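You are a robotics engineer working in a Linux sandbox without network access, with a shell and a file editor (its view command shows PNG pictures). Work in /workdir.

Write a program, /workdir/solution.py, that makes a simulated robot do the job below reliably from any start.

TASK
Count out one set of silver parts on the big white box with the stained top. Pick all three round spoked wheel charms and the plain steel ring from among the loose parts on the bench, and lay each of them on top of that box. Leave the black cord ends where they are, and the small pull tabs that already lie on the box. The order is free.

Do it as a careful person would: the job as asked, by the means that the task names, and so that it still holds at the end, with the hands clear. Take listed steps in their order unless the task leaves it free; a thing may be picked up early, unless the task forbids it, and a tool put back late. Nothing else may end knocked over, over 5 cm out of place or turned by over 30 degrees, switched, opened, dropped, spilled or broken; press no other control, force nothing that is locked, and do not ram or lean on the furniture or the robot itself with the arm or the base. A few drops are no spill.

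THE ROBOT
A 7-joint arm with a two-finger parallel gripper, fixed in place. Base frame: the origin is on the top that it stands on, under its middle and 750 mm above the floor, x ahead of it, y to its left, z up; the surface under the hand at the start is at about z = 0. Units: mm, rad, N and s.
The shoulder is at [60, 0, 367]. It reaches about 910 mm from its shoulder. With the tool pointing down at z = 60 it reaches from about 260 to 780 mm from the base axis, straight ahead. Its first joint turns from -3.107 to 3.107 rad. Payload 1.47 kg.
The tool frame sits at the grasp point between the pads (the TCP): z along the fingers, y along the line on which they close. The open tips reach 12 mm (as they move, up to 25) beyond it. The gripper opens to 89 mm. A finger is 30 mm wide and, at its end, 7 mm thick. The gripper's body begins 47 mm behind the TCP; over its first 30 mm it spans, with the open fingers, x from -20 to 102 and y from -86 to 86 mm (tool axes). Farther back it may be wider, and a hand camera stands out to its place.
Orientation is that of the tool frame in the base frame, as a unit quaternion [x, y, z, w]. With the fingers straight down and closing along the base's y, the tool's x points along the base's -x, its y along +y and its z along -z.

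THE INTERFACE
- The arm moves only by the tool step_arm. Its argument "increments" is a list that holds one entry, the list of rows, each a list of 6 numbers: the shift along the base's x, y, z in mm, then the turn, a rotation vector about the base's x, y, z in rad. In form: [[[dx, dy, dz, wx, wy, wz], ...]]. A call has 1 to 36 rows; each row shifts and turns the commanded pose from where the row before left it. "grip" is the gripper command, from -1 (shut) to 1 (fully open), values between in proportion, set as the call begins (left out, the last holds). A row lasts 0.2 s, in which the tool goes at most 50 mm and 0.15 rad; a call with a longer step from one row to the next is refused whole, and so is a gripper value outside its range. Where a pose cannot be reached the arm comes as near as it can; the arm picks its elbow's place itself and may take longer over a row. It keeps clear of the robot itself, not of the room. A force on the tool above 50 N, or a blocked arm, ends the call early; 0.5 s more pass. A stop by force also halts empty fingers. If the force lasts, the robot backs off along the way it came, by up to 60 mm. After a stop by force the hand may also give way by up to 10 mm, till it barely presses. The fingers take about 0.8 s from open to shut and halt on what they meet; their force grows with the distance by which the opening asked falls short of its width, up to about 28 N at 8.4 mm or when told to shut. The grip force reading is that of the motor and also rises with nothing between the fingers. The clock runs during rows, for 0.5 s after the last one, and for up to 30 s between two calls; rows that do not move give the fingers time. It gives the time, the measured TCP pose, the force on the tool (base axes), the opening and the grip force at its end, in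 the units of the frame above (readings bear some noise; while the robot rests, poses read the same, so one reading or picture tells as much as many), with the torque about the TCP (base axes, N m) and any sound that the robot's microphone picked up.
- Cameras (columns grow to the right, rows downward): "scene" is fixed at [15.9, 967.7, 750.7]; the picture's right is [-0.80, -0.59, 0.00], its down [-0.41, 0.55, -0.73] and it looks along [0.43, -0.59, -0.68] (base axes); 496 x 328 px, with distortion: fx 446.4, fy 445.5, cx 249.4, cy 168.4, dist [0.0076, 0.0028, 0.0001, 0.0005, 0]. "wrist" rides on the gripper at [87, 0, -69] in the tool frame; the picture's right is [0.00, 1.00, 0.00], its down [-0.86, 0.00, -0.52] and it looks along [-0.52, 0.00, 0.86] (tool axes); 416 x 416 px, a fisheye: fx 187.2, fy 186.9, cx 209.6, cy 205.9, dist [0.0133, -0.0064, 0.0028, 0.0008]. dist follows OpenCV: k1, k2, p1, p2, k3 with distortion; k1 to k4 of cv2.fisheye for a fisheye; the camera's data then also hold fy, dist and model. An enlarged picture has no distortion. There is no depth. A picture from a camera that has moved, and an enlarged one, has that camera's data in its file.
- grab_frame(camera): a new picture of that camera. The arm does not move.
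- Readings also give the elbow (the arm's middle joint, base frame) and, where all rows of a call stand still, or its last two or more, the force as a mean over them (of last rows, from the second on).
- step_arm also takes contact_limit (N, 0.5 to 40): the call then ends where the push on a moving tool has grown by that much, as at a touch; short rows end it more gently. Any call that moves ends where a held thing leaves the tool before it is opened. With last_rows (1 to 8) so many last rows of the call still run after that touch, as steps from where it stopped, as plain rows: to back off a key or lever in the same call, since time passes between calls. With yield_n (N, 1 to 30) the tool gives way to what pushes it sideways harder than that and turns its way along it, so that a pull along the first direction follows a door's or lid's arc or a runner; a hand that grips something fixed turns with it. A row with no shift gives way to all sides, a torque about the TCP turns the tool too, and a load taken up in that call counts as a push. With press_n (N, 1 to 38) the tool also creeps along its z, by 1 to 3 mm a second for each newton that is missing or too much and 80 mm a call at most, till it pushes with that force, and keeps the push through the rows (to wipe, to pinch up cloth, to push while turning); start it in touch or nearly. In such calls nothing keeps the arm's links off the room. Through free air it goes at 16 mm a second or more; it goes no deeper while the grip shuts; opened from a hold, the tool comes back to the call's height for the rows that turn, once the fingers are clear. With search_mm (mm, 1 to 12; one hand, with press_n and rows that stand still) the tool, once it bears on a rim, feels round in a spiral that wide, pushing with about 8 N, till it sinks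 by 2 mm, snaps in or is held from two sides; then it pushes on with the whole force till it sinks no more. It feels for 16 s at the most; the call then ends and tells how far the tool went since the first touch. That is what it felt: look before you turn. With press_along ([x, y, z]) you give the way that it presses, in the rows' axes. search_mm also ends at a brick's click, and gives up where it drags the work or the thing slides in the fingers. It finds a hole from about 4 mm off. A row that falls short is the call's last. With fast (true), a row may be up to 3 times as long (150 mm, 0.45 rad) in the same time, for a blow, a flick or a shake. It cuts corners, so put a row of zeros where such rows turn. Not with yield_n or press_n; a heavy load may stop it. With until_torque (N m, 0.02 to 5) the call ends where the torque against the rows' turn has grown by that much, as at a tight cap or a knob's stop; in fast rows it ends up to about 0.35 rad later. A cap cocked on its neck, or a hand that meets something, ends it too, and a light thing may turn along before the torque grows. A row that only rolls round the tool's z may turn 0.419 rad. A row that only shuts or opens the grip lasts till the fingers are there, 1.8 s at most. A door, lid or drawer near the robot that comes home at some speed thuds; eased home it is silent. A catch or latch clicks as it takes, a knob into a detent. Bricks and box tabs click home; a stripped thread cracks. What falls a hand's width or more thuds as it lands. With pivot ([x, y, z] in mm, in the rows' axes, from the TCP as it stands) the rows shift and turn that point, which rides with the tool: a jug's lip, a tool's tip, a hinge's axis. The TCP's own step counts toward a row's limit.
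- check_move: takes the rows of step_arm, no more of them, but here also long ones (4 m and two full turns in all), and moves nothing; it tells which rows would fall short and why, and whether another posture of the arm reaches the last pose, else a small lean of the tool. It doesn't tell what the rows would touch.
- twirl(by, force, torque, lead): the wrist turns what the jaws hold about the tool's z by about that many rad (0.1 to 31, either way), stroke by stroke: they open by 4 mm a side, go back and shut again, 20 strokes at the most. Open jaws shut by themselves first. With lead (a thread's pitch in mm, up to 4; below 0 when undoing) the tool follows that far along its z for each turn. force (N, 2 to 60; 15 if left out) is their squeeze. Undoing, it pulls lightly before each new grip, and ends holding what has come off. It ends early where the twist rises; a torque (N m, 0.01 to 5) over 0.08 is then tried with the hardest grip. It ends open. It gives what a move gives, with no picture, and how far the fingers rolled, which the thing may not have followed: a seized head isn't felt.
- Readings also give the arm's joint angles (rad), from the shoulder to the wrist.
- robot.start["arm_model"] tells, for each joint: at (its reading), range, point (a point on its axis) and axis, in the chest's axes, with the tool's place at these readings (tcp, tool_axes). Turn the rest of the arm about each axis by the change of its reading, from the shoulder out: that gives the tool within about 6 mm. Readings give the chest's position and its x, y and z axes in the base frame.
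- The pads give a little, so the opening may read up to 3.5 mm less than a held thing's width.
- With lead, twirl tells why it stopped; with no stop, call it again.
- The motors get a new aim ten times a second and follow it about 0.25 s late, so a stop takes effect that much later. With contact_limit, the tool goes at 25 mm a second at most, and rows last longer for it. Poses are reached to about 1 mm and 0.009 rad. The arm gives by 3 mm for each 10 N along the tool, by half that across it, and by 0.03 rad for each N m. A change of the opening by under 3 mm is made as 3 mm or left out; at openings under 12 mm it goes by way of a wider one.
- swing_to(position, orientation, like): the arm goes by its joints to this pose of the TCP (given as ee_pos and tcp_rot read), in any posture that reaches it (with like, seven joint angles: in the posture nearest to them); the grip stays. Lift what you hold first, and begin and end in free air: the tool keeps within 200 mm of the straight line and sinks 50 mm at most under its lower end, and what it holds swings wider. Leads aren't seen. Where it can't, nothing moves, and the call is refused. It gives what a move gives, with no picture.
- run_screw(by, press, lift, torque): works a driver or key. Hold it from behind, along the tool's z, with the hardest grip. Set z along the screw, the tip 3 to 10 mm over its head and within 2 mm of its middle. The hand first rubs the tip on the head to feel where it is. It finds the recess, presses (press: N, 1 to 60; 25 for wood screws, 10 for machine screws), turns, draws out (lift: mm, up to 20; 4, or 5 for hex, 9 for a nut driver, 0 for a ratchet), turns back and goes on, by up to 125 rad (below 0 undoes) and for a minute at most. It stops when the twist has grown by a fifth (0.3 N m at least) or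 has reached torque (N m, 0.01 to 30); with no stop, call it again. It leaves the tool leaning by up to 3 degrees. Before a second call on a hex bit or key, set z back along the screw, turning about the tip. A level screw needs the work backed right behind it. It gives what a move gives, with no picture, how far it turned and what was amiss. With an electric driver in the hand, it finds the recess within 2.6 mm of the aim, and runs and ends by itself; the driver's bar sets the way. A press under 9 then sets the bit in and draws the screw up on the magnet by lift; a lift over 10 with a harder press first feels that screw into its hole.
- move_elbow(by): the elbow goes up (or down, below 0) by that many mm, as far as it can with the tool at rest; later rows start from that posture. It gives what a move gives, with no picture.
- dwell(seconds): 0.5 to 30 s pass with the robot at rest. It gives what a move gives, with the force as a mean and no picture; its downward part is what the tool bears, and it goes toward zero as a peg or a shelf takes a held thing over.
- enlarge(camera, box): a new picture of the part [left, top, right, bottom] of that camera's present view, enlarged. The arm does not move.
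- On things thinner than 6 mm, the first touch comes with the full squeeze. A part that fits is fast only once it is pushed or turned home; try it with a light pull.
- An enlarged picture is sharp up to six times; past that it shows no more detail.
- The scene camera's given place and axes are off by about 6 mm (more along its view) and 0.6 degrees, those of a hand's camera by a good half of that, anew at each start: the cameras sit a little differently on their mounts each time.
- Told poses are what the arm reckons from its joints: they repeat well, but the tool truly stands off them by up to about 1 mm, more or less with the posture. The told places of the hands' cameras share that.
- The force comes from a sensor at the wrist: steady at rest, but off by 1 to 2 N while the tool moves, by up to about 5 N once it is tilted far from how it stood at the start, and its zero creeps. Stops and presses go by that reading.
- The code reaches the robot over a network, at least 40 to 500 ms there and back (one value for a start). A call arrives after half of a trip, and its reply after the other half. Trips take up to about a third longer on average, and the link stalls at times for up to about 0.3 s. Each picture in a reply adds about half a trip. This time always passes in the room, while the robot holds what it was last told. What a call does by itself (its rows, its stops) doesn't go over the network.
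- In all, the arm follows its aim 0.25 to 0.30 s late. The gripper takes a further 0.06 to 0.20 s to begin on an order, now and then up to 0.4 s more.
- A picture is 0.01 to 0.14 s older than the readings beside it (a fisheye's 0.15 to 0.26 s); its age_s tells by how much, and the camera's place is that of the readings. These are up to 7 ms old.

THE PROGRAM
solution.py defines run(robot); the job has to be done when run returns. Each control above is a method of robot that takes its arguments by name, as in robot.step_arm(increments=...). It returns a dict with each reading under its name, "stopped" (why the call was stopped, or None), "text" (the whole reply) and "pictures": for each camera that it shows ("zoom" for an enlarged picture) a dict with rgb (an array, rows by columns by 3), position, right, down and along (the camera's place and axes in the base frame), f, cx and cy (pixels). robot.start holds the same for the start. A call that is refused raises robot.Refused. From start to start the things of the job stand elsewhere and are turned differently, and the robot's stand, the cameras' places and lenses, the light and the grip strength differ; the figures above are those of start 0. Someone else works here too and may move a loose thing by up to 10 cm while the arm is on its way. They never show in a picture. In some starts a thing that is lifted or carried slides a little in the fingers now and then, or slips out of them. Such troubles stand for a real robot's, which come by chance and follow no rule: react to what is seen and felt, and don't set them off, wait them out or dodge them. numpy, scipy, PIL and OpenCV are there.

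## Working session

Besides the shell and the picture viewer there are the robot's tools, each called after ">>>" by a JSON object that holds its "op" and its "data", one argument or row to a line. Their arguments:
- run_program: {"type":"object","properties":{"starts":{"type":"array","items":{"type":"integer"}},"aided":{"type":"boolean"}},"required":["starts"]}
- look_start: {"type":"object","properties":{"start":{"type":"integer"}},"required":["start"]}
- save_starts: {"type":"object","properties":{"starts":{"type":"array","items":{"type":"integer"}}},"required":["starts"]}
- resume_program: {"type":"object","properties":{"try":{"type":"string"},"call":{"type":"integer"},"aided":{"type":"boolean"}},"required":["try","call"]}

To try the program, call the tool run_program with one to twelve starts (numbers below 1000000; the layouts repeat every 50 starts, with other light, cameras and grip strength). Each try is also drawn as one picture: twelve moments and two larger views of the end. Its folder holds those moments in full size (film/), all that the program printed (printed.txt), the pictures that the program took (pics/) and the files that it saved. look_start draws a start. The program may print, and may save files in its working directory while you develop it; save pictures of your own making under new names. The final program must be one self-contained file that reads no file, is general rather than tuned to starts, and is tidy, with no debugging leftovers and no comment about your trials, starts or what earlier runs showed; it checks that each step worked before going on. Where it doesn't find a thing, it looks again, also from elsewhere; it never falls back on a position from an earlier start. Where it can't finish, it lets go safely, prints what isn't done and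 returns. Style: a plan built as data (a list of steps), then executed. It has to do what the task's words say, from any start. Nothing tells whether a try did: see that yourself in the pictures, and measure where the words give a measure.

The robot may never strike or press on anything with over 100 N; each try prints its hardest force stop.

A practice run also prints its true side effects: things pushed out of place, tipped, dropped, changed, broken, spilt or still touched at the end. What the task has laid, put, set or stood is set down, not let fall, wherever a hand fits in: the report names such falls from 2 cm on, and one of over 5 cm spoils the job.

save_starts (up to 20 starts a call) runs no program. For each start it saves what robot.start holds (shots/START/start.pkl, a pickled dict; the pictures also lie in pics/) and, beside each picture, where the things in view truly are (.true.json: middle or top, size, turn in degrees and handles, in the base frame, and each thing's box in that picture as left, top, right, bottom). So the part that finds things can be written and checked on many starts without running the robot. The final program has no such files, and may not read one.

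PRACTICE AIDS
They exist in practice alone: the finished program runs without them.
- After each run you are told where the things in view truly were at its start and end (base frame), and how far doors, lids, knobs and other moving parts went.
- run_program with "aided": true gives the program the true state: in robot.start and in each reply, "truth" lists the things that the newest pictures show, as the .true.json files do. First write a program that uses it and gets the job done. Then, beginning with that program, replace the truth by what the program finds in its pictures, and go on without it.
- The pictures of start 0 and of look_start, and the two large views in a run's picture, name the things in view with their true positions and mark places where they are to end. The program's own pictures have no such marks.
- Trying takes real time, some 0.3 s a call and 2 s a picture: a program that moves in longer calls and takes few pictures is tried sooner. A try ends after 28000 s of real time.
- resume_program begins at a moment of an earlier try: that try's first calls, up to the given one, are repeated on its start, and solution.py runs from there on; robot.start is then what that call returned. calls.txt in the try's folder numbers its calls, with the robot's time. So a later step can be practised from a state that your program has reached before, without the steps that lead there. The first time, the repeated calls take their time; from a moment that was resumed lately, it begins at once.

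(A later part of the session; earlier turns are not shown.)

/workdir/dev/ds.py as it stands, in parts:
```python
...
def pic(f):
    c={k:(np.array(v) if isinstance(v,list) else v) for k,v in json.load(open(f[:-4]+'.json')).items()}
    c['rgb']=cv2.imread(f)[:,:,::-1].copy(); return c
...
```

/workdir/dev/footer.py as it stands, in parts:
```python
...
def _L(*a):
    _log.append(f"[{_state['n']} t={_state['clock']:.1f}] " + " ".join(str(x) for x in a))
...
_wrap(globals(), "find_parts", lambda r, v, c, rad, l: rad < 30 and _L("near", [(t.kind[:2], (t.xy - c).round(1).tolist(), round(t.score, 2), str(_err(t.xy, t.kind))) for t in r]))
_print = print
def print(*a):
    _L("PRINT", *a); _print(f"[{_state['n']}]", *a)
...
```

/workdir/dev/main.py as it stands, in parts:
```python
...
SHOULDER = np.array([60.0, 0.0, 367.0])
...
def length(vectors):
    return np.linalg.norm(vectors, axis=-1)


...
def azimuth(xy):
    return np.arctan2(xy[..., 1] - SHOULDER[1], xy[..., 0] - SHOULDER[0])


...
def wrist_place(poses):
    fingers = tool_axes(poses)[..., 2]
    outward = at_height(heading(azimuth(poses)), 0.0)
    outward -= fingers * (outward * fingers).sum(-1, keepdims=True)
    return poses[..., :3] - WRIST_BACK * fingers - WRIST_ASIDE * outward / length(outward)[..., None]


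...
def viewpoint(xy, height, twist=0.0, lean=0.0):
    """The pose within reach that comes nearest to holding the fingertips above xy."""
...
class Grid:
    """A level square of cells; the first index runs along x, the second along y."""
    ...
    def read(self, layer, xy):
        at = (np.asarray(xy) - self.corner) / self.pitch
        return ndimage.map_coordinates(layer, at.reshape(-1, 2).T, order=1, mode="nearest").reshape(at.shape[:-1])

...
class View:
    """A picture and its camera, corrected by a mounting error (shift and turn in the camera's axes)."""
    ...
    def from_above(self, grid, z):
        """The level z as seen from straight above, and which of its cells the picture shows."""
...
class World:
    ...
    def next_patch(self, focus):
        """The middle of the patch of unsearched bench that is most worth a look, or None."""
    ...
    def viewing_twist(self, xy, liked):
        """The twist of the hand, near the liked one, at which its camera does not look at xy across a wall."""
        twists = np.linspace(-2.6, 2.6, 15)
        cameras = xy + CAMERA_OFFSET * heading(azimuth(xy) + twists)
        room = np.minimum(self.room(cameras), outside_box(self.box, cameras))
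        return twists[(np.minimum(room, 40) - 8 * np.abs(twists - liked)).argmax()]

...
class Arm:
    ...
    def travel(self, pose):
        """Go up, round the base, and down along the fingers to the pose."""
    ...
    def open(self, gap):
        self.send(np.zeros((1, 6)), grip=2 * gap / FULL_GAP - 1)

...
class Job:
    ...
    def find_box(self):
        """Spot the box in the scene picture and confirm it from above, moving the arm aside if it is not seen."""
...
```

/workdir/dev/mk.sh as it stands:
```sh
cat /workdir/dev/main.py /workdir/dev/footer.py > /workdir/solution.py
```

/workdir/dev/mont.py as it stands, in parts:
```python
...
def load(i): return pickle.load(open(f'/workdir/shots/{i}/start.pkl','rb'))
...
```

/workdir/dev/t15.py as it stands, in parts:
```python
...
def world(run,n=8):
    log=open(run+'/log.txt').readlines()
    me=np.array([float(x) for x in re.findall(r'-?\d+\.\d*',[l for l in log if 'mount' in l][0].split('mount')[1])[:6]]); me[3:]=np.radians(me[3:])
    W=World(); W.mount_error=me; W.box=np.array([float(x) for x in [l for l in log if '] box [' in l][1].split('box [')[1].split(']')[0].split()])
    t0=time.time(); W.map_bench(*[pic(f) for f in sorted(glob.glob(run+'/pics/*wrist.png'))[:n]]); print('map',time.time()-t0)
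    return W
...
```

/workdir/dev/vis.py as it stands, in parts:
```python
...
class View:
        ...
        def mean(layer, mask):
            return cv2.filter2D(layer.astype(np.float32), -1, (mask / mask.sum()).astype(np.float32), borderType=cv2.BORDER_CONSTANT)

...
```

View /workdir/runs/020_start13/film.png

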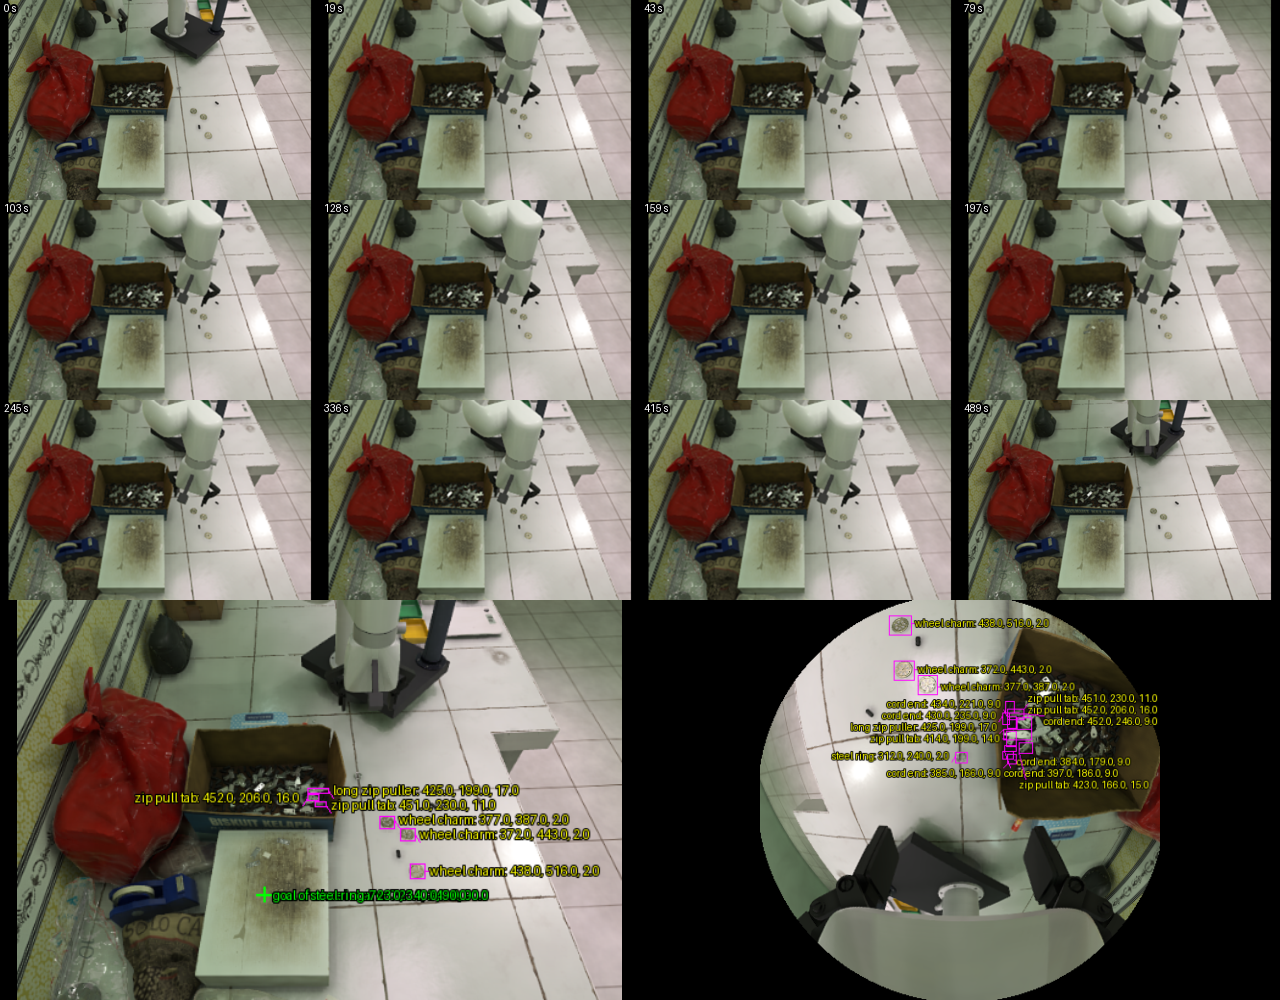

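```bash
cd /workdir; python - <<'E'
import re
s=open('dev/footer.py').read()
s=s.replace('''_print = print''','''_go = Arm.go
def _go_logged(a, *poses, **k):
    try:
        return _go(a, *poses, **k)
    except Setback as e:
        _L("GO FAILED to", poses[-1], "at", a.pose, "az", azimuth(a.pose), "wrist", length(wrist_place(poses[-1]) - SHOULDER), "J", a.reading["joint angles"], "elbow", a.reading["elbow"], a.reading["text"].splitlines()[0][:300])
        raise
Arm.go = _go_logged
_print = print''')
open('dev/footer.py','w').write(s)
E
cat dev/main.py > solution.py; cat >> solution.py <<'E'
np.set_printoptions(precision=2, suppress=True, linewidth=170)
def run(robot):
    job = Job(robot)
    print(robot.start["arm_model"])
    job.find_box()
    print(job.arm.pose, job.arm.reading["joint angles"])
    c = job.world.next_patch(job.world.box[:2])
    p = viewpoint(c, 260, job.world.viewing_twist(c, 0))
    print(c, p, azimuth(p), length(wrist_place(p)-SHOULDER))
    try:
        job.arm.travel(p)
    except Setback as e:
        print(job.arm.pose, job.arm.reading["text"])
E
grep -v "^\[.*\] \(send\|route\|near\)" runs/020_start16/log.txt | cut -c1-250 | head -120
```

```text
[6 t=10.6] box [719.03 341.58   0.73] [-3.97  1.58]  tabs 362
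[10 t=19.9] bench [ 484. -216.] 145 
[14 t=29.9] bench [472. -64.] 145 
[18 t=36.8] bench [ 276. -156.] 145 
[22 t=45.4] bench [ 476. -312.] 145 
[26 t=53.8] bench [244. 108.] 145 wh(297,240)s0.69e[-0.2 -3.7]
[31 t=68.5] bench [272. 280.] 145 wh(296,234)s0.77e[0.5 2.2]
[35 t=76.9] bench [472. 544.] 145 wh(401,517)s0.79e[3.  2.1] co(428,457) st(438,562)s0.79e[2.7 1.2] wh(296,234)s0.77e[0.5 2.2]
[39 t=84.6] bench [628. 492.] 145 wh(401,517)s0.79e[3.  2.1] co(428,457) st(438,562)s0.79e[2.7 1.2] wh(296,234)s0.77e[0.5 2.2]
[39 t=84.6] PRINT Not done: find the parts
[57 t=123.9] mount [ 1.44 -1.75  3.05] [ 0.12  0.03 -0.04] 0.24 6
[62 t=132.0] box [721.7  340.54   0.73] [-1.3   0.54]  tabs 596
[66 t=142.5] bench [438.28 561.84] 105 wh(403,519)s0.76e[ 1.  -0.2] co(431,461) st(440,563)s0.76e[ 0.8 -0.5] wh(296,234)s0.77e[0.5 2.2]
[66 t=142.5] lay [605.37 350.17  90.     0.57   0.  ]
[66 t=142.5] grasp steel ring [440.16 563.49   0.     0.57   0.  ]
[76 t=172.8] HEARD ['heard: thud']
[76 t=172.8] PRINT lay steel ring 1 of 1 on the box: stopped in row 11: the held thing left the tool; the commanded pose is now the measured one
[84 t=182.0] box [720.88 340.58   0.73] [-2.12  0.58]  tabs 306
[88 t=192.2] bench [524. 440.] 145 wh(402,519)s0.80e[1.6 0. ] wh(427,405)s0.72e[2.  0.1] co(430,459) st(547,416)s0.76e[ 1.2 -0. ] wh(296,234)s0.77e[0.5 2.2]
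[92 t=199.7] bench [546.81 416.01] 105 st(547,416)s0.77e[ 1.  -0.2] wh(402,519)s0.80e[1.6 0. ] wh(427,405)s0.72e[2.  0.1] co(430,459) wh(296,234)s0.77e[0.5 2.2]
[92 t=199.7] lay [604.55 350.22  90.     0.57   0.  ]
[92 t=199.7] grasp steel ring None
[92 t=199.7] SLIDE (array([555.23, 404.3 ,   7.88,   2.17,  -0.26]), array([-38.64,  10.35]))
[104 t=236.6] bench [527.7  421.41] 120 wh(428,405)s0.57e[ 1.  -0.3] co(430,460) st(507,425)s0.74e[0.8 0.4] wh(402,519)s0.80e[1.6 0. ] wh(296,234)s0.77e[0.5 2.2]
[108 t=243.3] bench [507.2  424.56] 105 wh(427,405)s0.78e[ 1.7 -0.4] co(431,460) st(507,425)s0.74e[0.5 0.3] wh(402,519)s0.80e[1.6 0. ] wh(296,234)s0.77e[0.5 2.2]
[108 t=243.3] lay [589.69 336.83  90.     0.57   0.  ]
[108 t=243.3] grasp steel ring [507.5  424.68   0.     1.61   0.  ]
[128 t=288.5] box [721.35 340.67   0.73] [-1.65  0.67] st(586,337)s0.78e[ 1.4 -0.2] tabs 359
[132 t=298.4] bench [427.32 405.37] 105 wh(428,405)s0.79e[ 1.1 -0.2] co(430,460) wh(402,519)s0.80e[1.6 0. ] wh(296,234)s0.77e[0.5 2.2]
[132 t=298.4] lay [619.51 356.63  90.     0.57   0.  ]
[132 t=298.4] grasp wheel charm [427.86 405.23   0.     1.35   0.  ]
[152 t=342.2] box [721.17 339.79   0.73] [-1.83 -0.21] wh(617,356)s0.84e[ 1.5 -0.4] st(585,338)s0.76e[ 1.7 -0.5] tabs 570
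[156 t=352.2] bench [402.42 518.99] 105 wh(403,519)s0.79e[ 0.6 -0.4] co(430,460) wh(296,234)s0.77e[0.5 2.2]
[156 t=352.2] lay [652.77 385.85  90.     0.58   0.  ]
[156 t=352.2] grasp wheel charm [403.37 519.39   0.     0.58   0.  ]
[176 t=394.1] box [721.1  340.52   0.73] [-1.9   0.52] wh(616,357)s0.83e[ 1.5 -0.6] wh(652,385)s0.81e[ 2.4 -0.8] st(585,337)s0.75e[ 1.6 -0.3] tabs 305
[180 t=404.7] bench [296.47 233.81] 105 wh(295,237)s0.76e[ 2.  -0.7] co(430,460)
[180 t=404.7] lay [634.51 309.66  90.     0.49   0.  ]
[180 t=404.7] grasp wheel charm None
[180 t=404.7] SLIDE (array([301.22, 224.65,  10.34,   2.05,  -0.44]), array([-14.14,  14.14]))
[192 t=438.0] bench [287.94 243.81] 120 wh(285,248)s0.74e[ 2.3 -0.9] co(430,460)
[196 t=445.1] bench [284.67 247.89] 105 wh(285,248)s0.77e[ 2.3 -0.8] co(430,460)
[196 t=445.1] lay [634.51 309.66  90.     0.49   0.  ]
[196 t=445.1] grasp wheel charm None
[196 t=445.1] SLIDE (array([297.89, 241.87,   7.88,   2.72,  -0.26]), array([ 0., 20.]))
[208 t=480.0] bench [284.68 257.81] 120 wh(285,258)s0.77e[2.1 0.1] co(430,460)
[212 t=487.1] bench [284.94 257.9 ] 105 wh(285,258)s0.75e[1.7 0.3] co(430,460)
[212 t=487.1] lay [634.51 309.66  90.     0.49   0.  ]
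[212 t=487.1] grasp wheel charm [285.3  257.72   0.     1.8    0.  ]
[222 t=517.9] PRINT lay wheel charm 3 of 3 on the box: stopped in row 18: the held thing left the tool; the commanded pose is now the measured one
[230 t=527.2] box [721.56 340.62   0.73] [-1.44  0.62] wh(617,357)s0.83e[ 1.4 -0.6] wh(652,385)s0.82e[ 2.3 -0.8] st(585,337)s0.77e[ 1.5 -0.2] tabs 360
[234 t=537.4] bench [532. 476.] 145 co(414,469)
[238 t=546.0] bench [360. 356.] 145 co(260,446) co(413,469)
[242 t=554.7] bench [348. 584.] 145 wh(379,443)s0.43e[1.1 7.9] co(413,469) co(260,446)
[246 t=562.2] bench [378.86 443.1 ] 105 co(414,469) co(260,446)
[246 t=562.2] PRINT lay wheel charm 3 of 3 on the box: the wheel charm is no longer where it was
[252 t=572.0] bench [380. 444.] 145 co(260,446) co(413,469)
[256 t=580.2] bench [164. 444.] 145 co(260,445) co(413,469)
[260 t=588.5] bench [372. 660.] 145 co(260,445) co(413,469)
[264 t=596.7] bench [580. 512.] 145 co(260,445) co(413,469)
[268 t=605.2] bench [304. 252.] 145 co(260,445) co(413,469)
[272 t=613.8] bench [156. 664.] 145 co(260,445) co(413,469)
[276 t=622.2] bench [472. 364.] 145 co(413,469) co(260,445)
[280 t=630.9] bench [ 80. 348.] 145 co(413,469) co(260,445)
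[284 t=638.8] bench [236. 748.] 145 co(413,469) co(260,445)
[288 t=646.6] bench [ 64. 516.] 145 co(413,469) co(260,445)
[292 t=655.2] bench [500. 624.] 145 co(413,469) co(260,445)
[296 t=663.9] bench [248. 184.] 145 co(413,469) co(260,445)
[300 t=672.0] bench [228. 480.] 145 co(260,446) co(413,469)
[304 t=680.6] bench [256. 104.] 145 co(260,446) co(413,469)
[308 t=690.2] bench [640. 496.] 145 co(260,446) co(413,469)
[313 t=699.0] box [721.04 340.1    0.73] [-1.96  0.1 ] wh(652,385)s0.85e[ 2.4 -1.1] wh(616,357)s0.85e[ 1.7 -0.6] st(585,338)s0.75e[ 1.8 -0.5] tabs 576
[317 t=712.2] bench [380. 444.] 145 co(261,445) co(413,469)
[317 t=712.2] PRINT Not done: lay wheel charm 3 of 3 on the box
[321 t=720.7] bench [164. 444.] 145 co(260,445) co(413,469)
[325 t=729.6] bench [372. 660.] 145 co(260,445) co(413,469)
[329 t=738.1] bench [580. 512.] 145 co(260,445) co(413,469)
[333 t=746.7] bench [292. 240.] 145 co(260,445) co(413,469)
[337 t=756.8] bench [156. 664.] 145 co(260,445) co(413,469)
[341 t=766.8] bench [ 68. 316.] 145 co(260,445) co(413,469)
[345 t=776.1] bench [456. 368.] 145 co(413,469) co(260,445)
[349 t=784.3] bench [276.  60.] 145 co(342,169) co(413,469) co(260,445)
[353 t=794.3] bench [-20. 516.] 145 co(342,169) co(413,469) co(260,445)
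[357 t=802.8] bench [236. 748.] 145 co(342,169) co(413,469) co(260,445)
[361 t=811.1] bench [500. 624.] 145 co(342,169) co(413,469) co(260,445)
[365 t=822.2] bench [ 236. -124.] 145 co(280,9) co(342,169) co(413,469) co(260,445)
[369 t=835.8] bench [ 496. -124.] 145 co(280,9) co(342,169) co(413,469) co(260,445)
[374 t=851.6] bench [324. 480.] 145 co(261,446) co(413,469) co(280,9) co(342,169)
[378 t=862.7] bench [ 424. -276.] 145 co(261,446) co(413,469) co(280,9) co(342,169)
[382 t=872.0] bench [364.  40.] 145 co(261,446) co(413,469)
[386 t=881.0] bench [ 488. -376.] 145 co(261,446) co(413,469)
[387 t=886.9] PRINT count 3 wheel charm on the box: stopped in row 2: the force on the tool passed its limit at 53 N (the readings are from after the stop); the commanded pose is now the measured one
[390 t=891.0] PRINT count 3 wheel charm on the box: stopped in row 2: the force on the tool passed its limit at 82 N (the readings are from after the stop); the commanded pose is now the measured one
[393 t=895.2] PRINT count 3 wheel charm on the box: stopped in row 2: the force on the tool passed its limit at 50 N (the readings are from after the stop); the commanded pose is now the measured one
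[396 t=899.4] PRINT count 3 wheel charm on the box: stopped in row 2: the force on the tool passed its limit at 67 N (the readings are from after the stop); the commanded pose is now the measured one
[399 t=903.6] PRINT count 3 wheel charm on the box: stopped in row 2: the force on the tool passed its limit at 50 N (the readings are from after the stop); the commanded pose is now the measured one
[402 t=907.9] PRINT count 3 wheel charm on the box: stopped in row 2: the force on the tool passed its limit at 50 N (the readings are from after the stop); the commanded pose is now the measured one
[405 t=912.0] PRINT count 3 wheel charm on the box: stopped in row 2: the force on the tool passed its limit at 53 N (the readings are from after the stop); the commanded pose is now the measured one
[407 t=914.7] PRINT Not done: count 3 wheel charm on the box
[408 t=919.8] PRINT steel ring: 1 of 1 on the box
[408 t=919.8] PRINT wheel charm: 2 of 3 on the box - the job is not done
```

>>> {"op": "run_program", "data": {
  "starts": [13],
  "aided": true
}}

```text
start 13: the program ran to its end; ended at 15 s after 7 calls; force stops 0; side effects: none; picture: runs/021_start13/film.png
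truly, at the start (base frame, mm): wheel charm middle [372.0, 443.0, 2.0], turned -37.0 degrees; white counting box top top [723.0, 340.0, 90.0], turned -138.0 degrees; wheel charm middle [377.0, 387.0, 2.0], turned 3.0 degrees; wheel charm middle [438.0, 516.0, 2.0], turned 117.0 degrees; steel ring middle [312.0, 240.0, 2.0], turned -136.0 degrees; blue tissue pack middle [378.0, -67.0, 23.0]; zip pull tab middle [484.0, 49.0, 14.0], turned -150.0 degrees; zip pull tab middle [465.0, 63.0, 14.0], turned -175.0 degrees; open parts carton middle [526.0, 135.0, 72.0], turned -135.0 degrees; zip pull tab middle [507.0, 52.0, 14.0], turned 52.0 degrees; zip pull tab middle [549.0, -4.0, 16.0], turned 169.0 degrees; zip pull tab middle [543.0, 37.0, 18.0], turned -86.0 degrees; zip pull tab middle [494.0, 71.0, 14.0], turned 139.0 degrees; zip pull tab middle [443.0, 99.0, 15.0], turned -6.0 degrees; zip pull tab middle [457.0, 97.0, 14.0], turned -50.0 degrees; zip pull tab middle [502.0, 93.0, 15.0], turned -24.0 degrees
truly, at the end (base frame, mm): wheel charm middle [372.0, 443.0, 2.0], turned -37.0 degrees; white counting box top top [723.0, 340.0, 90.0], turned -138.0 degrees; wheel charm middle [377.0, 387.0, 2.0], turned 3.0 degrees; wheel charm middle [438.0, 516.0, 2.0], turned 117.0 degrees; zip pull tab middle [617.0, 276.0, 91.0], turned -65.0 degrees; cord end middle [431.0, 460.0, 5.0], turned -135.0 degrees; zip pull tab middle [677.0, 253.0, 91.0], turned 16.0 degrees; zip pull tab middle [698.0, 268.0, 91.0], turned 150.0 degrees; cord end middle [481.0, 255.0, 9.0], turned -75.0 degrees; white counting box middle [723.0, 340.0, 45.0], turned -138.0 degrees; zip pull tab middle [489.0, 234.0, 9.0], turned 145.0 degrees; zip pull tab middle [488.0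, 222.0, 16.0], turned 125.0 degrees; zip pull tab middle [524.0, 222.0, 13.0], turned 174.0 degrees; zip pull tab middle [451.0, 230.0, 11.0], turned 153.0 degrees; teardrop zip puller middle [463.0, 207.0, 14.0], turned 167.0 degrees; zip pull tab middle [452.0, 206.0, 16.0], turned -70.0 degrees
{'at': [1.3364, -0.86289, -1.10985, 2.26387, -0.76096, 1.41476, -2.57523], 'range': [[-3.05433, 3.05433], [-2.02458, 2.05949], [-3.05433, 3.05433], [-0.05236, 3.15905], [-3.05433, 3.05433], [-1.65806, 3.10669], [-3.05433, 3.05433]], 'point': [[60.0, 0.0, 0.0], [60.0, 0.0, 0.0], [8.3, -216.5, 190.6], [57.6, -212.7, 208.3], [379.4, -72.1, 210.5], [379.4, -72.1, 210.5], [443.6, -31.5, 113.5]], 'axis': [[0.0, 0.0, 1.0], [-0.9727, 0.2322, 0.0], [-0.1764, -0.7389, 0.6503], [-0.2973, 0.6698, 0.6804], [0.8346, 0.5285, -0.1555], [-0.5351, 0.8448, -0.001], [0.0005, -0.0009, -1.0]], 'slides': [False, False, False, False, False, False, False], 'tcp': [443.7, -31.6, -36.3], 'tool_axes': [[-1.0, 0.0017, -0.0005], [0.0017, 1.0, -0.0009], [0.0005, -0.0009, -1.0]]}
[585.26 276.05 299.97   0.48   0.3 ] [2.731, -0.319, -2.164, 1.906, -0.384, 0.778, 0.257]
[460. 508.] [460.   508.   260.     0.16   0.  ] 0.9037846992443404 593.5972787990586
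[515.87 429.28 274.04   0.27   0.11] clock: 14.6
ee_pos: [513.4, 428.6, 297.9]
tcp_rot: [0.989, 0.136, 0.053, -0.007]
force: [0.7, -0.3, -0.4]
torque: [0.04, 0.09, 0.01]
finger_gap: 88.9
gripper_force: 0.0
joint angles: [3.058, -1.112, -1.607, 1.429, -1.206, 1.548, 1.072]
elbow: [326.9, 30.0, 495.0]
out of reach, approached as far as the arm can: row 6 (row 6: joint 1 at its end (1 is at the shoulder); short by 29.0 mm and 0.052 rad)
joints allow a turn about the tool's z of: [1.92, -4.014]
chest position: [0.1, 0.2, 367.0]
chest axes: [[1.0, -0.0001, 0.0], [0.0001, 1.0, 0.0], [0.0, 0.0, 1.0]]
```

View /workdir/runs/020_start16/film.png

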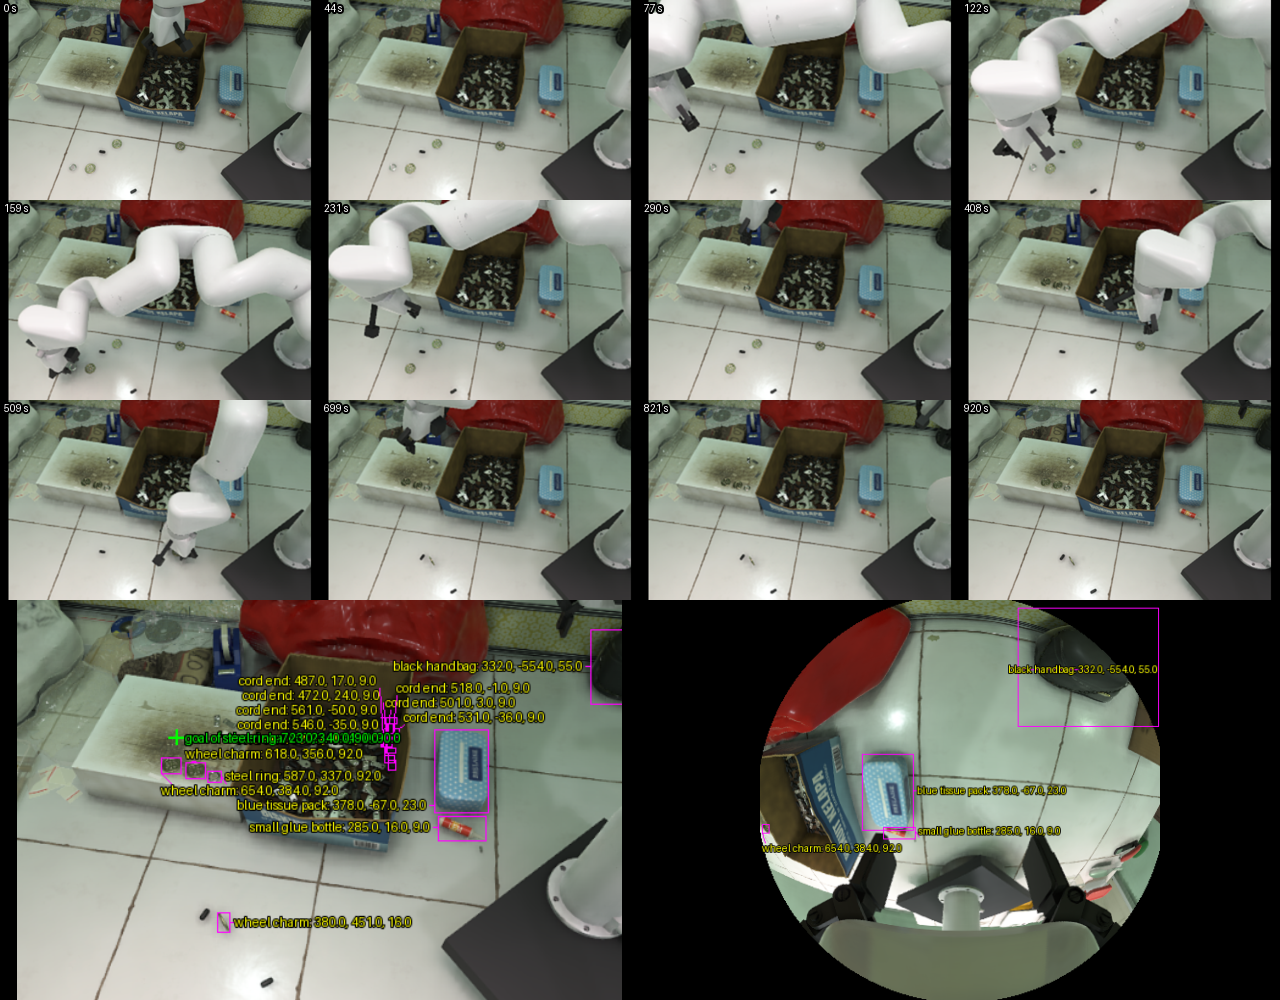

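```bash
cd /workdir; python - <<'E'
import pickle,glob,numpy as np
for k in range(20):
    try: s=pickle.load(open(f'shots/{k}/start.pkl','rb'))
    except Exception as e: print(k,e); continue
    print(k,s['ee_pos'],s['joint angles'],s['elbow'])
E
grep "route" runs/020_start16/log.txt | tail -1; grep -n "^\[\(21[0-9]\|22[0-9]\|38[0-9]\|39[0-3]\) " runs/020_start16/log.txt | cut -c1-300; ls runs/020_start16/pics | tail -60 | tr '\n' ' '; ls runs/020_start16/film
```

```text
0 [476.3, 241.6, 306.2] [0.222, 0.063, 0.311, 2.033, -0.021, 1.049, -2.599] [123.0, 31.0, 655.9]
1 [442.6, 298.0, 331.1] [0.546, 0.051, 0.119, 1.97, -0.007, 1.122, -2.475] [114.0, 39.9, 656.9]
2 [231.8, 306.6, 325.3] [0.927, -0.401, 0.119, 2.438, 0.054, 1.103, -2.129] [14.8, -50.0, 657.1]
3 [268.7, 308.8, 283.5] [0.834, -0.276, 0.136, 2.454, 0.045, 0.96, -2.203] [35.0, -17.0, 663.0]
4 [129.2, 399.2, 328.7] [1.293, -0.213, 0.099, 2.262, 0.024, 1.093, -1.761] [51.9, -8.9, 664.1]
5 [431.5, 260.4, 247.2] [0.464, 0.049, 0.147, 2.229, -0.009, 0.864, -2.522] [115.9, 36.9, 656.9]
6 [481.2, 232.4, 291.6] [0.176, 0.075, 0.335, 2.063, -0.03, 1.005, -2.62] [126.9, 30.1, 655.2]
7 [461.2, 37.5, 305.1] [1.489, -0.675, -1.201, 2.272, -0.665, 1.234, -2.508] [95.1, -172.1, 608.1]
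8 [429.3, 317.6, 310.6] [0.597, 0.073, 0.115, 2.002, -0.01, 1.065, -2.424] [117.1, 46.0, 655.1]
9 [215.5, 332.6, 270.3] [1.007, -0.272, 0.122, 2.492, 0.042, 0.923, -2.042] [38.9, -21.0, 662.9]
10 [229.5, 373.7, 277.2] [1.04, -0.138, 0.103, 2.342, 0.017, 0.935, -2.007] [60.8, 12.9, 664.1]
11 [413.7, 95.7, 331.9] [1.278, -0.576, -0.869, 2.354, -0.459, 1.22, -2.478] [60.0, -137.0, 631.0]
12 [210.6, 324.9, 323.9] [1.005, -0.375, 0.119, 2.421, 0.051, 1.094, -2.051] [22.9, -45.9, 659.0]
13 [443.8, -31.5, 330.6] [1.337, -0.862, -1.11, 2.264, -0.761, 1.415, -2.574] [58.0, -213.2, 574.9]
14 [416.1, 260.3, 257.7] [0.513, -0.007, 0.119, 2.26, 0.002, 0.888, -2.51] [99.9, 30.2, 660.0]
15 [64.4, 526.1, 267.2] [1.473, 0.244, 0.096, 1.911, -0.028, 0.986, -1.56] [67.1, 122.1, 639.2]
16 [516.0, 136.0, 224.9] [-0.843, 0.394, 1.197, 2.147, -0.471, 0.902, -2.51] [183.0, -65.1, 629.8]
17 [431.7, 92.0, 333.2] [1.302, -0.52, -0.922, 2.304, -0.435, 1.203, -2.524] [69.1, -124.9, 636.9]
18 [474.1, 245.6, 276.1] [0.168, 0.101, 0.379, 2.082, -0.045, 0.967, -2.573] [134.0, 32.0, 653.9]
19 [230.4, 279.9, 332.1] [0.901, -0.496, 0.108, 2.489, 0.058, 1.147, -2.168] [-1.9, -70.1, 649.9]
[212 t=487.1] route [[285.3, 257.7, 16.0, 1.8, 0.0], [259.9, 333.7, 16.0, 1.8, 0.0], [549.5, 456.9, 16.0, 0.5, 0.0], [549.5, 456.9, 106.0, 0.5, 0.0], [634.5, 309.7, 106.0, 0.5, 0.0]]
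90:[212 t=487.1] bench [284.94 257.9 ] 105 wh(285,258)s0.75e[1.7 0.3] co(430,460)
91:[212 t=487.1] lay [634.51 309.66  90.     0.49   0.  ]
92:[212 t=487.1] grasp wheel charm [285.3  257.72   0.     1.8    0.  ]
93:[212 t=487.1] route [[285.3, 257.7, 16.0, 1.8, 0.0], [259.9, 333.7, 16.0, 1.8, 0.0], [549.5, 456.9, 16.0, 0.5, 0.0], [549.5, 456.9, 106.0, 0.5, 0.0], [634.5, 309.7, 106.0, 0.5, 0.0]]
94:[215 t=502.9] send 31 {'contact_limit': 4} -> [285.36 257.68  25.1    1.8    0.  ] gap 46.9 F [0.1, 0.3, 0.3] 
95:[217 t=504.4] near [('wh', [0.8, 0.1], 0.73, '[0.9 0.1]')]
96:[218 t=506.9] send 3 {'contact_limit': 4} -> [284.93 257.91  11.7    1.8    0.  ] gap 46.9 F [0.1, 0.1, 0.4] 
97:[219 t=509.2] send 7 {'contact_limit': 3} -> [286.33 257.78  -1.1    1.8    0.  ] gap 47.3 F [0.2, 0.5, 0.9] stopped in row 7: the force on the tool changed by as much a
98:[221 t=513.3] send 5 {'press_n': 4, 'grip': -1} -> [285.87 257.16   0.3    1.8   -0.  ] gap 32.3 F [-1.4, -1.0, 4.7] 
99:[222 t=517.9] send 21 {} -> [554.07 449.14 104.5    0.49  -0.  ] gap 0.0 F [0.0, 0.5, 0.1] stopped in row 18: the held thing left the tool; the command
100:[222 t=517.9] PRINT lay wheel charm 3 of 3 on the box: stopped in row 18: the held thing left the tool; the commanded pose is now the measured one
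140:[382 t=872.0] bench [364.  40.] 145 co(261,446) co(413,469)
141:[386 t=881.0] bench [ 488. -376.] 145 co(261,446) co(413,469)
142:[387 t=886.9] send 4 {} -> [ 489.91 -376.78  260.51    1.52   -0.  ] gap 88.4 F [-0.7, 0.4, 1.0] stopped in row 2: the force on the tool passed its limit at 
143:[387 t=886.9] PRINT count 3 wheel charm on the box: stopped in row 2: the force on the tool passed its limit at 53 N (the readings are from after the stop); the commanded pose is now the measured one
144:[390 t=891.0] send 4 {} -> [ 497.8  -379.25  262.11    1.56   -0.03] gap 88.4 F [-0.3, 0.6, 0.7] stopped in row 2: the force on the tool passed its limit at 
145:[390 t=891.0] PRINT count 3 wheel charm on the box: stopped in row 2: the force on the tool passed its limit at 82 N (the readings are from after the stop); the commanded pose is now the measured one
146:[393 t=895.2] send 4 {} -> [ 494.49 -378.68  260.14    1.56   -0.02] gap 88.4 F [0.7, 0.2, 0.9] stopped in row 2: the force on the tool passed its limit at 
147:[393 t=895.2] PRINT count 3 wheel charm on the box: stopped in row 2: the force on the tool passed its limit at 50 N (the readings are from after the stop); the commanded pose is now the measured one
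374_wrist.json 374_wrist.png 375_zoom.json 375_zoom.png 378_wrist.json 378_wrist.png 379_zoom.json 379_zoom.png 382_wrist.json 382_wrist.png 383_zoom.json 383_zoom.png 386_wrist.json 386_wrist.png 387_zoom.json 387_zoom.png 391_wrist.json 391_wrist.png 392_zoom.json 392_zoom.png 395_wrist.json 395_wrist.png 396_zoom.json 396_zoom.png 399_wrist.json 399_wrist.png 400_zoom.json 400_zoom.png 403_wrist.json 403_wrist.png 404_zoom.json 404_zoom.png 407_wrist.json 407_wrist.png 408_zoom.json 408_zoom.png 412_wrist.json 412_wrist.png 413_zoom.json 413_zoom.png 416_wrist.json 416_wrist.png 417_zoom.json 417_zoom.png 421_wrist.json 421_wrist.png 422_zoom.json 422_zoom.png 425_wrist.json 425_wrist.png 426_zoom.json 426_zoom.png 430_wrist.json 430_wrist.png 431_zoom.json 431_zoom.png 434_wrist.json 434_wrist.png 435_zoom.json 435_zoom.png 00_0s.png
01_44s.png
02_77s.png
03_122s.png
04_159s.png
05_231s.png
06_290s.png
07_408s.png
08_509s.png
09_699s.png
10_821s.png
11_920s.png
```

```bash
cd /workdir; ls runs/020_start16/pics/*zoom.png | sed 's/.*\///' | tr '\n' ' '; cat dev/ds.py; python - <<'E'
import json,glob
names={}
for f in glob.glob('shots/*/pics/*.true.json')+glob.glob('shots/*/*.true.json'):
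    for t in json.load(open(f)) if isinstance(json.load(open(f)),list) else json.load(open(f)).get('things',[]):
        if t['name'] not in names or f.startswith('shots/16'): names[t['name']]=(f,t)
for k,(f,t) in names.items(): print(f.split('/')[1],{a:b for a,b in t.items() if a!='box'})
E
```

```text
005_zoom.png 006_zoom.png 007_zoom.png 012_zoom.png 017_zoom.png 022_zoom.png 027_zoom.png 032_zoom.png 038_zoom.png 044_zoom.png 049_zoom.png 053_zoom.png 057_zoom.png 061_zoom.png 065_zoom.png 068_zoom.png 072_zoom.png 076_zoom.png 077_zoom.png 078_zoom.png 083_zoom.png 090_zoom.png 103_zoom.png 104_zoom.png 105_zoom.png 110_zoom.png 114_zoom.png 129_zoom.png 134_zoom.png 140_zoom.png 154_zoom.png 155_zoom.png 157_zoom.png 161_zoom.png 167_zoom.png 182_zoom.png 183_zoom.png 184_zoom.png 188_zoom.png 194_zoom.png 208_zoom.png 209_zoom.png 210_zoom.png 214_zoom.png 228_zoom.png 232_zoom.png 245_zoom.png 250_zoom.png 255_zoom.png 267_zoom.png 268_zoom.png 269_zoom.png 274_zoom.png 278_zoom.png 282_zoom.png 286_zoom.png 293_zoom.png 297_zoom.png 301_zoom.png 306_zoom.png 310_zoom.png 314_zoom.png 318_zoom.png 323_zoom.png 327_zoom.png 331_zoom.png 335_zoom.png 340_zoom.png 344_zoom.png 348_zoom.png 352_zoom.png 356_zoom.png 357_zoom.png 358_zoom.png 362_zoom.png 366_zoom.png 370_zoom.png 375_zoom.png 379_zoom.png 383_zoom.png 387_zoom.png 392_zoom.png 396_zoom.png 400_zoom.png 404_zoom.png 408_zoom.png 413_zoom.png 417_zoom.png 422_zoom.png 426_zoom.png 431_zoom.png 435_zoom.png import glob,json,numpy as np,cv2,re
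def truth(start):
    i=start%50; th={}
    for c in ('scene','wrist'):
        for t in json.load(open(f'/workdir/shots/{i}/pics/000_{c}.true.json'))['things']:
            th[(t['name'],tuple(t.get('centre',t.get('top'))))]=t
    return list(th.values())
def pic(f):
    c={k:(np.array(v) if isinstance(v,list) else v) for k,v in json.load(open(f[:-4]+'.json')).items()}
    c['rgb']=cv2.imread(f)[:,:,::-1].copy(); return c
def roomf(start):
    from scipy.spatial.transform import Rotation as Rot
    b=[t for t in truth(start) if 'box top' in t['name']][0]
    rot=np.radians(b['yaw']+93); R=Rot.from_euler('z',rot)
    return lambda x,y,z=0:R.apply([x-671,y-651,0])+[b['top'][0],b['top'][1],z]
def survey(start):
    fs=sorted(glob.glob(f'/workdir/runs/009_start{start}/pics/*.png'))[2:]
    tags='full1 cell1 cell2 carton full2 cell3 box1 full3 box2 boxnear scenebox scell1 scell2 hover'.split()
    return {t:pic(f) for t,f in zip(tags,fs)}
STARTS=[1,2,7,9,13,19,53,55]
16 {'name': 'wheel charm', 'centre': [404.0, 519.0, 2.0], 'size': [34.0, 32.0, 4.0], 'yaw': 94.0, 'tilt': 0, 'foot_top_z': [0.0, 4.0]}
16 {'name': 'white counting box top', 'top': [723.0, 340.0, 90.0], 'size': [270.0, 210.0], 'yaw': -138.0}
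16 {'name': 'steel ring', 'centre': [441.0, 563.0, 2.0], 'size': [25.0, 25.0, 6.0], 'yaw': 119.0, 'tilt': 0, 'foot_top_z': [-1.0, 5.0]}
16 {'name': 'cord end', 'centre': [519.0, 135.0, 9.0], 'size': [21.0, 9.0, 9.0], 'yaw': -111.0, 'tilt': 0, 'foot_top_z': [4.0, 13.0]}
16 {'name': 'zip pull tab', 'centre': [568.0, 133.0, 16.0], 'size': [28.0, 11.0, 2.0], 'yaw': -24.0, 'tilt': 14, 'foot_top_z': [12.0, 19.0]}
16 {'name': 'long zip puller', 'centre': [461.0, 173.0, 18.0], 'size': [54.0, 16.0, 2.0], 'yaw': -20.0, 'tilt': 4, 'foot_top_z': [15.0, 21.0]}
16 {'name': 'teardrop zip puller', 'centre': [514.0, 159.0, 14.0], 'size': [28.0, 17.0, 2.0], 'yaw': -57.0, 'tilt': 1, 'foot_top_z': [13.0, 15.0]}
17 {'name': 'small glue bottle', 'centre': [590.0, 113.0, 9.0], 'size': [87.0, 18.0, 18.0], 'yaw': -109.0, 'tilt': 0, 'foot_top_z': [0.0, 18.0]}
17 {'name': 'blue tissue pack', 'centre': [714.0, 120.0, 23.0], 'corners': [[790.0, 82.0, 18.0], [791.0, 158.0, 18.0], [638.0, 158.0, 29.0], [637.0, 82.0, 29.0]], 'top_z': 47.0}
16 {'name': 'open parts carton', 'centre': [526.0, 134.0, 72.0], 'size': [280.0, 354.0, 143.0], 'yaw': -135.0, 'tilt': 0, 'foot_top_z': [0.0, 143.0]}
```

```bash
cd /workdir; cat > dev/t24.py <<'E'
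import sys; sys.path.insert(0,'dev')
from main import *
from ds import pic
tiles=[]
err=np.r_[1.44,-1.75,3.05,np.radians([0.12,0.03,-0.04])]
for n in (274,278,282,286,293,301,362,422):
    v=View(pic(f'runs/020_start16/pics/{n}_zoom.png'),err)
    g=Grid((390,451),70,0.4)
    top,seen=v.from_above(g,0)
    print(n,v.place.round(),seen.mean())
    tiles.append((top*seen[...,None]).clip(0,255).astype(np.uint8)[::-1,::-1,::-1])
cv2.imwrite('dev/m1.png',np.vstack([np.hstack(tiles[:4]),np.hstack(tiles[4:])]))
E
python dev/t24.py
```

```text
274 [593. 537. 350.] 0.7940032954277969
278 [416. 424. 350.] 0.9450085632421815
282 [386. 661. 351.] 0.8978336214803452
286 [430. 514. 270.] 1.0
293 [432. 514. 350.] 1.0
301 [388. 694. 350.] 0.3005251580750156
362 [299. 476. 350.] 1.0
422 [239. 502. 351.] 0.9986607251564517
```

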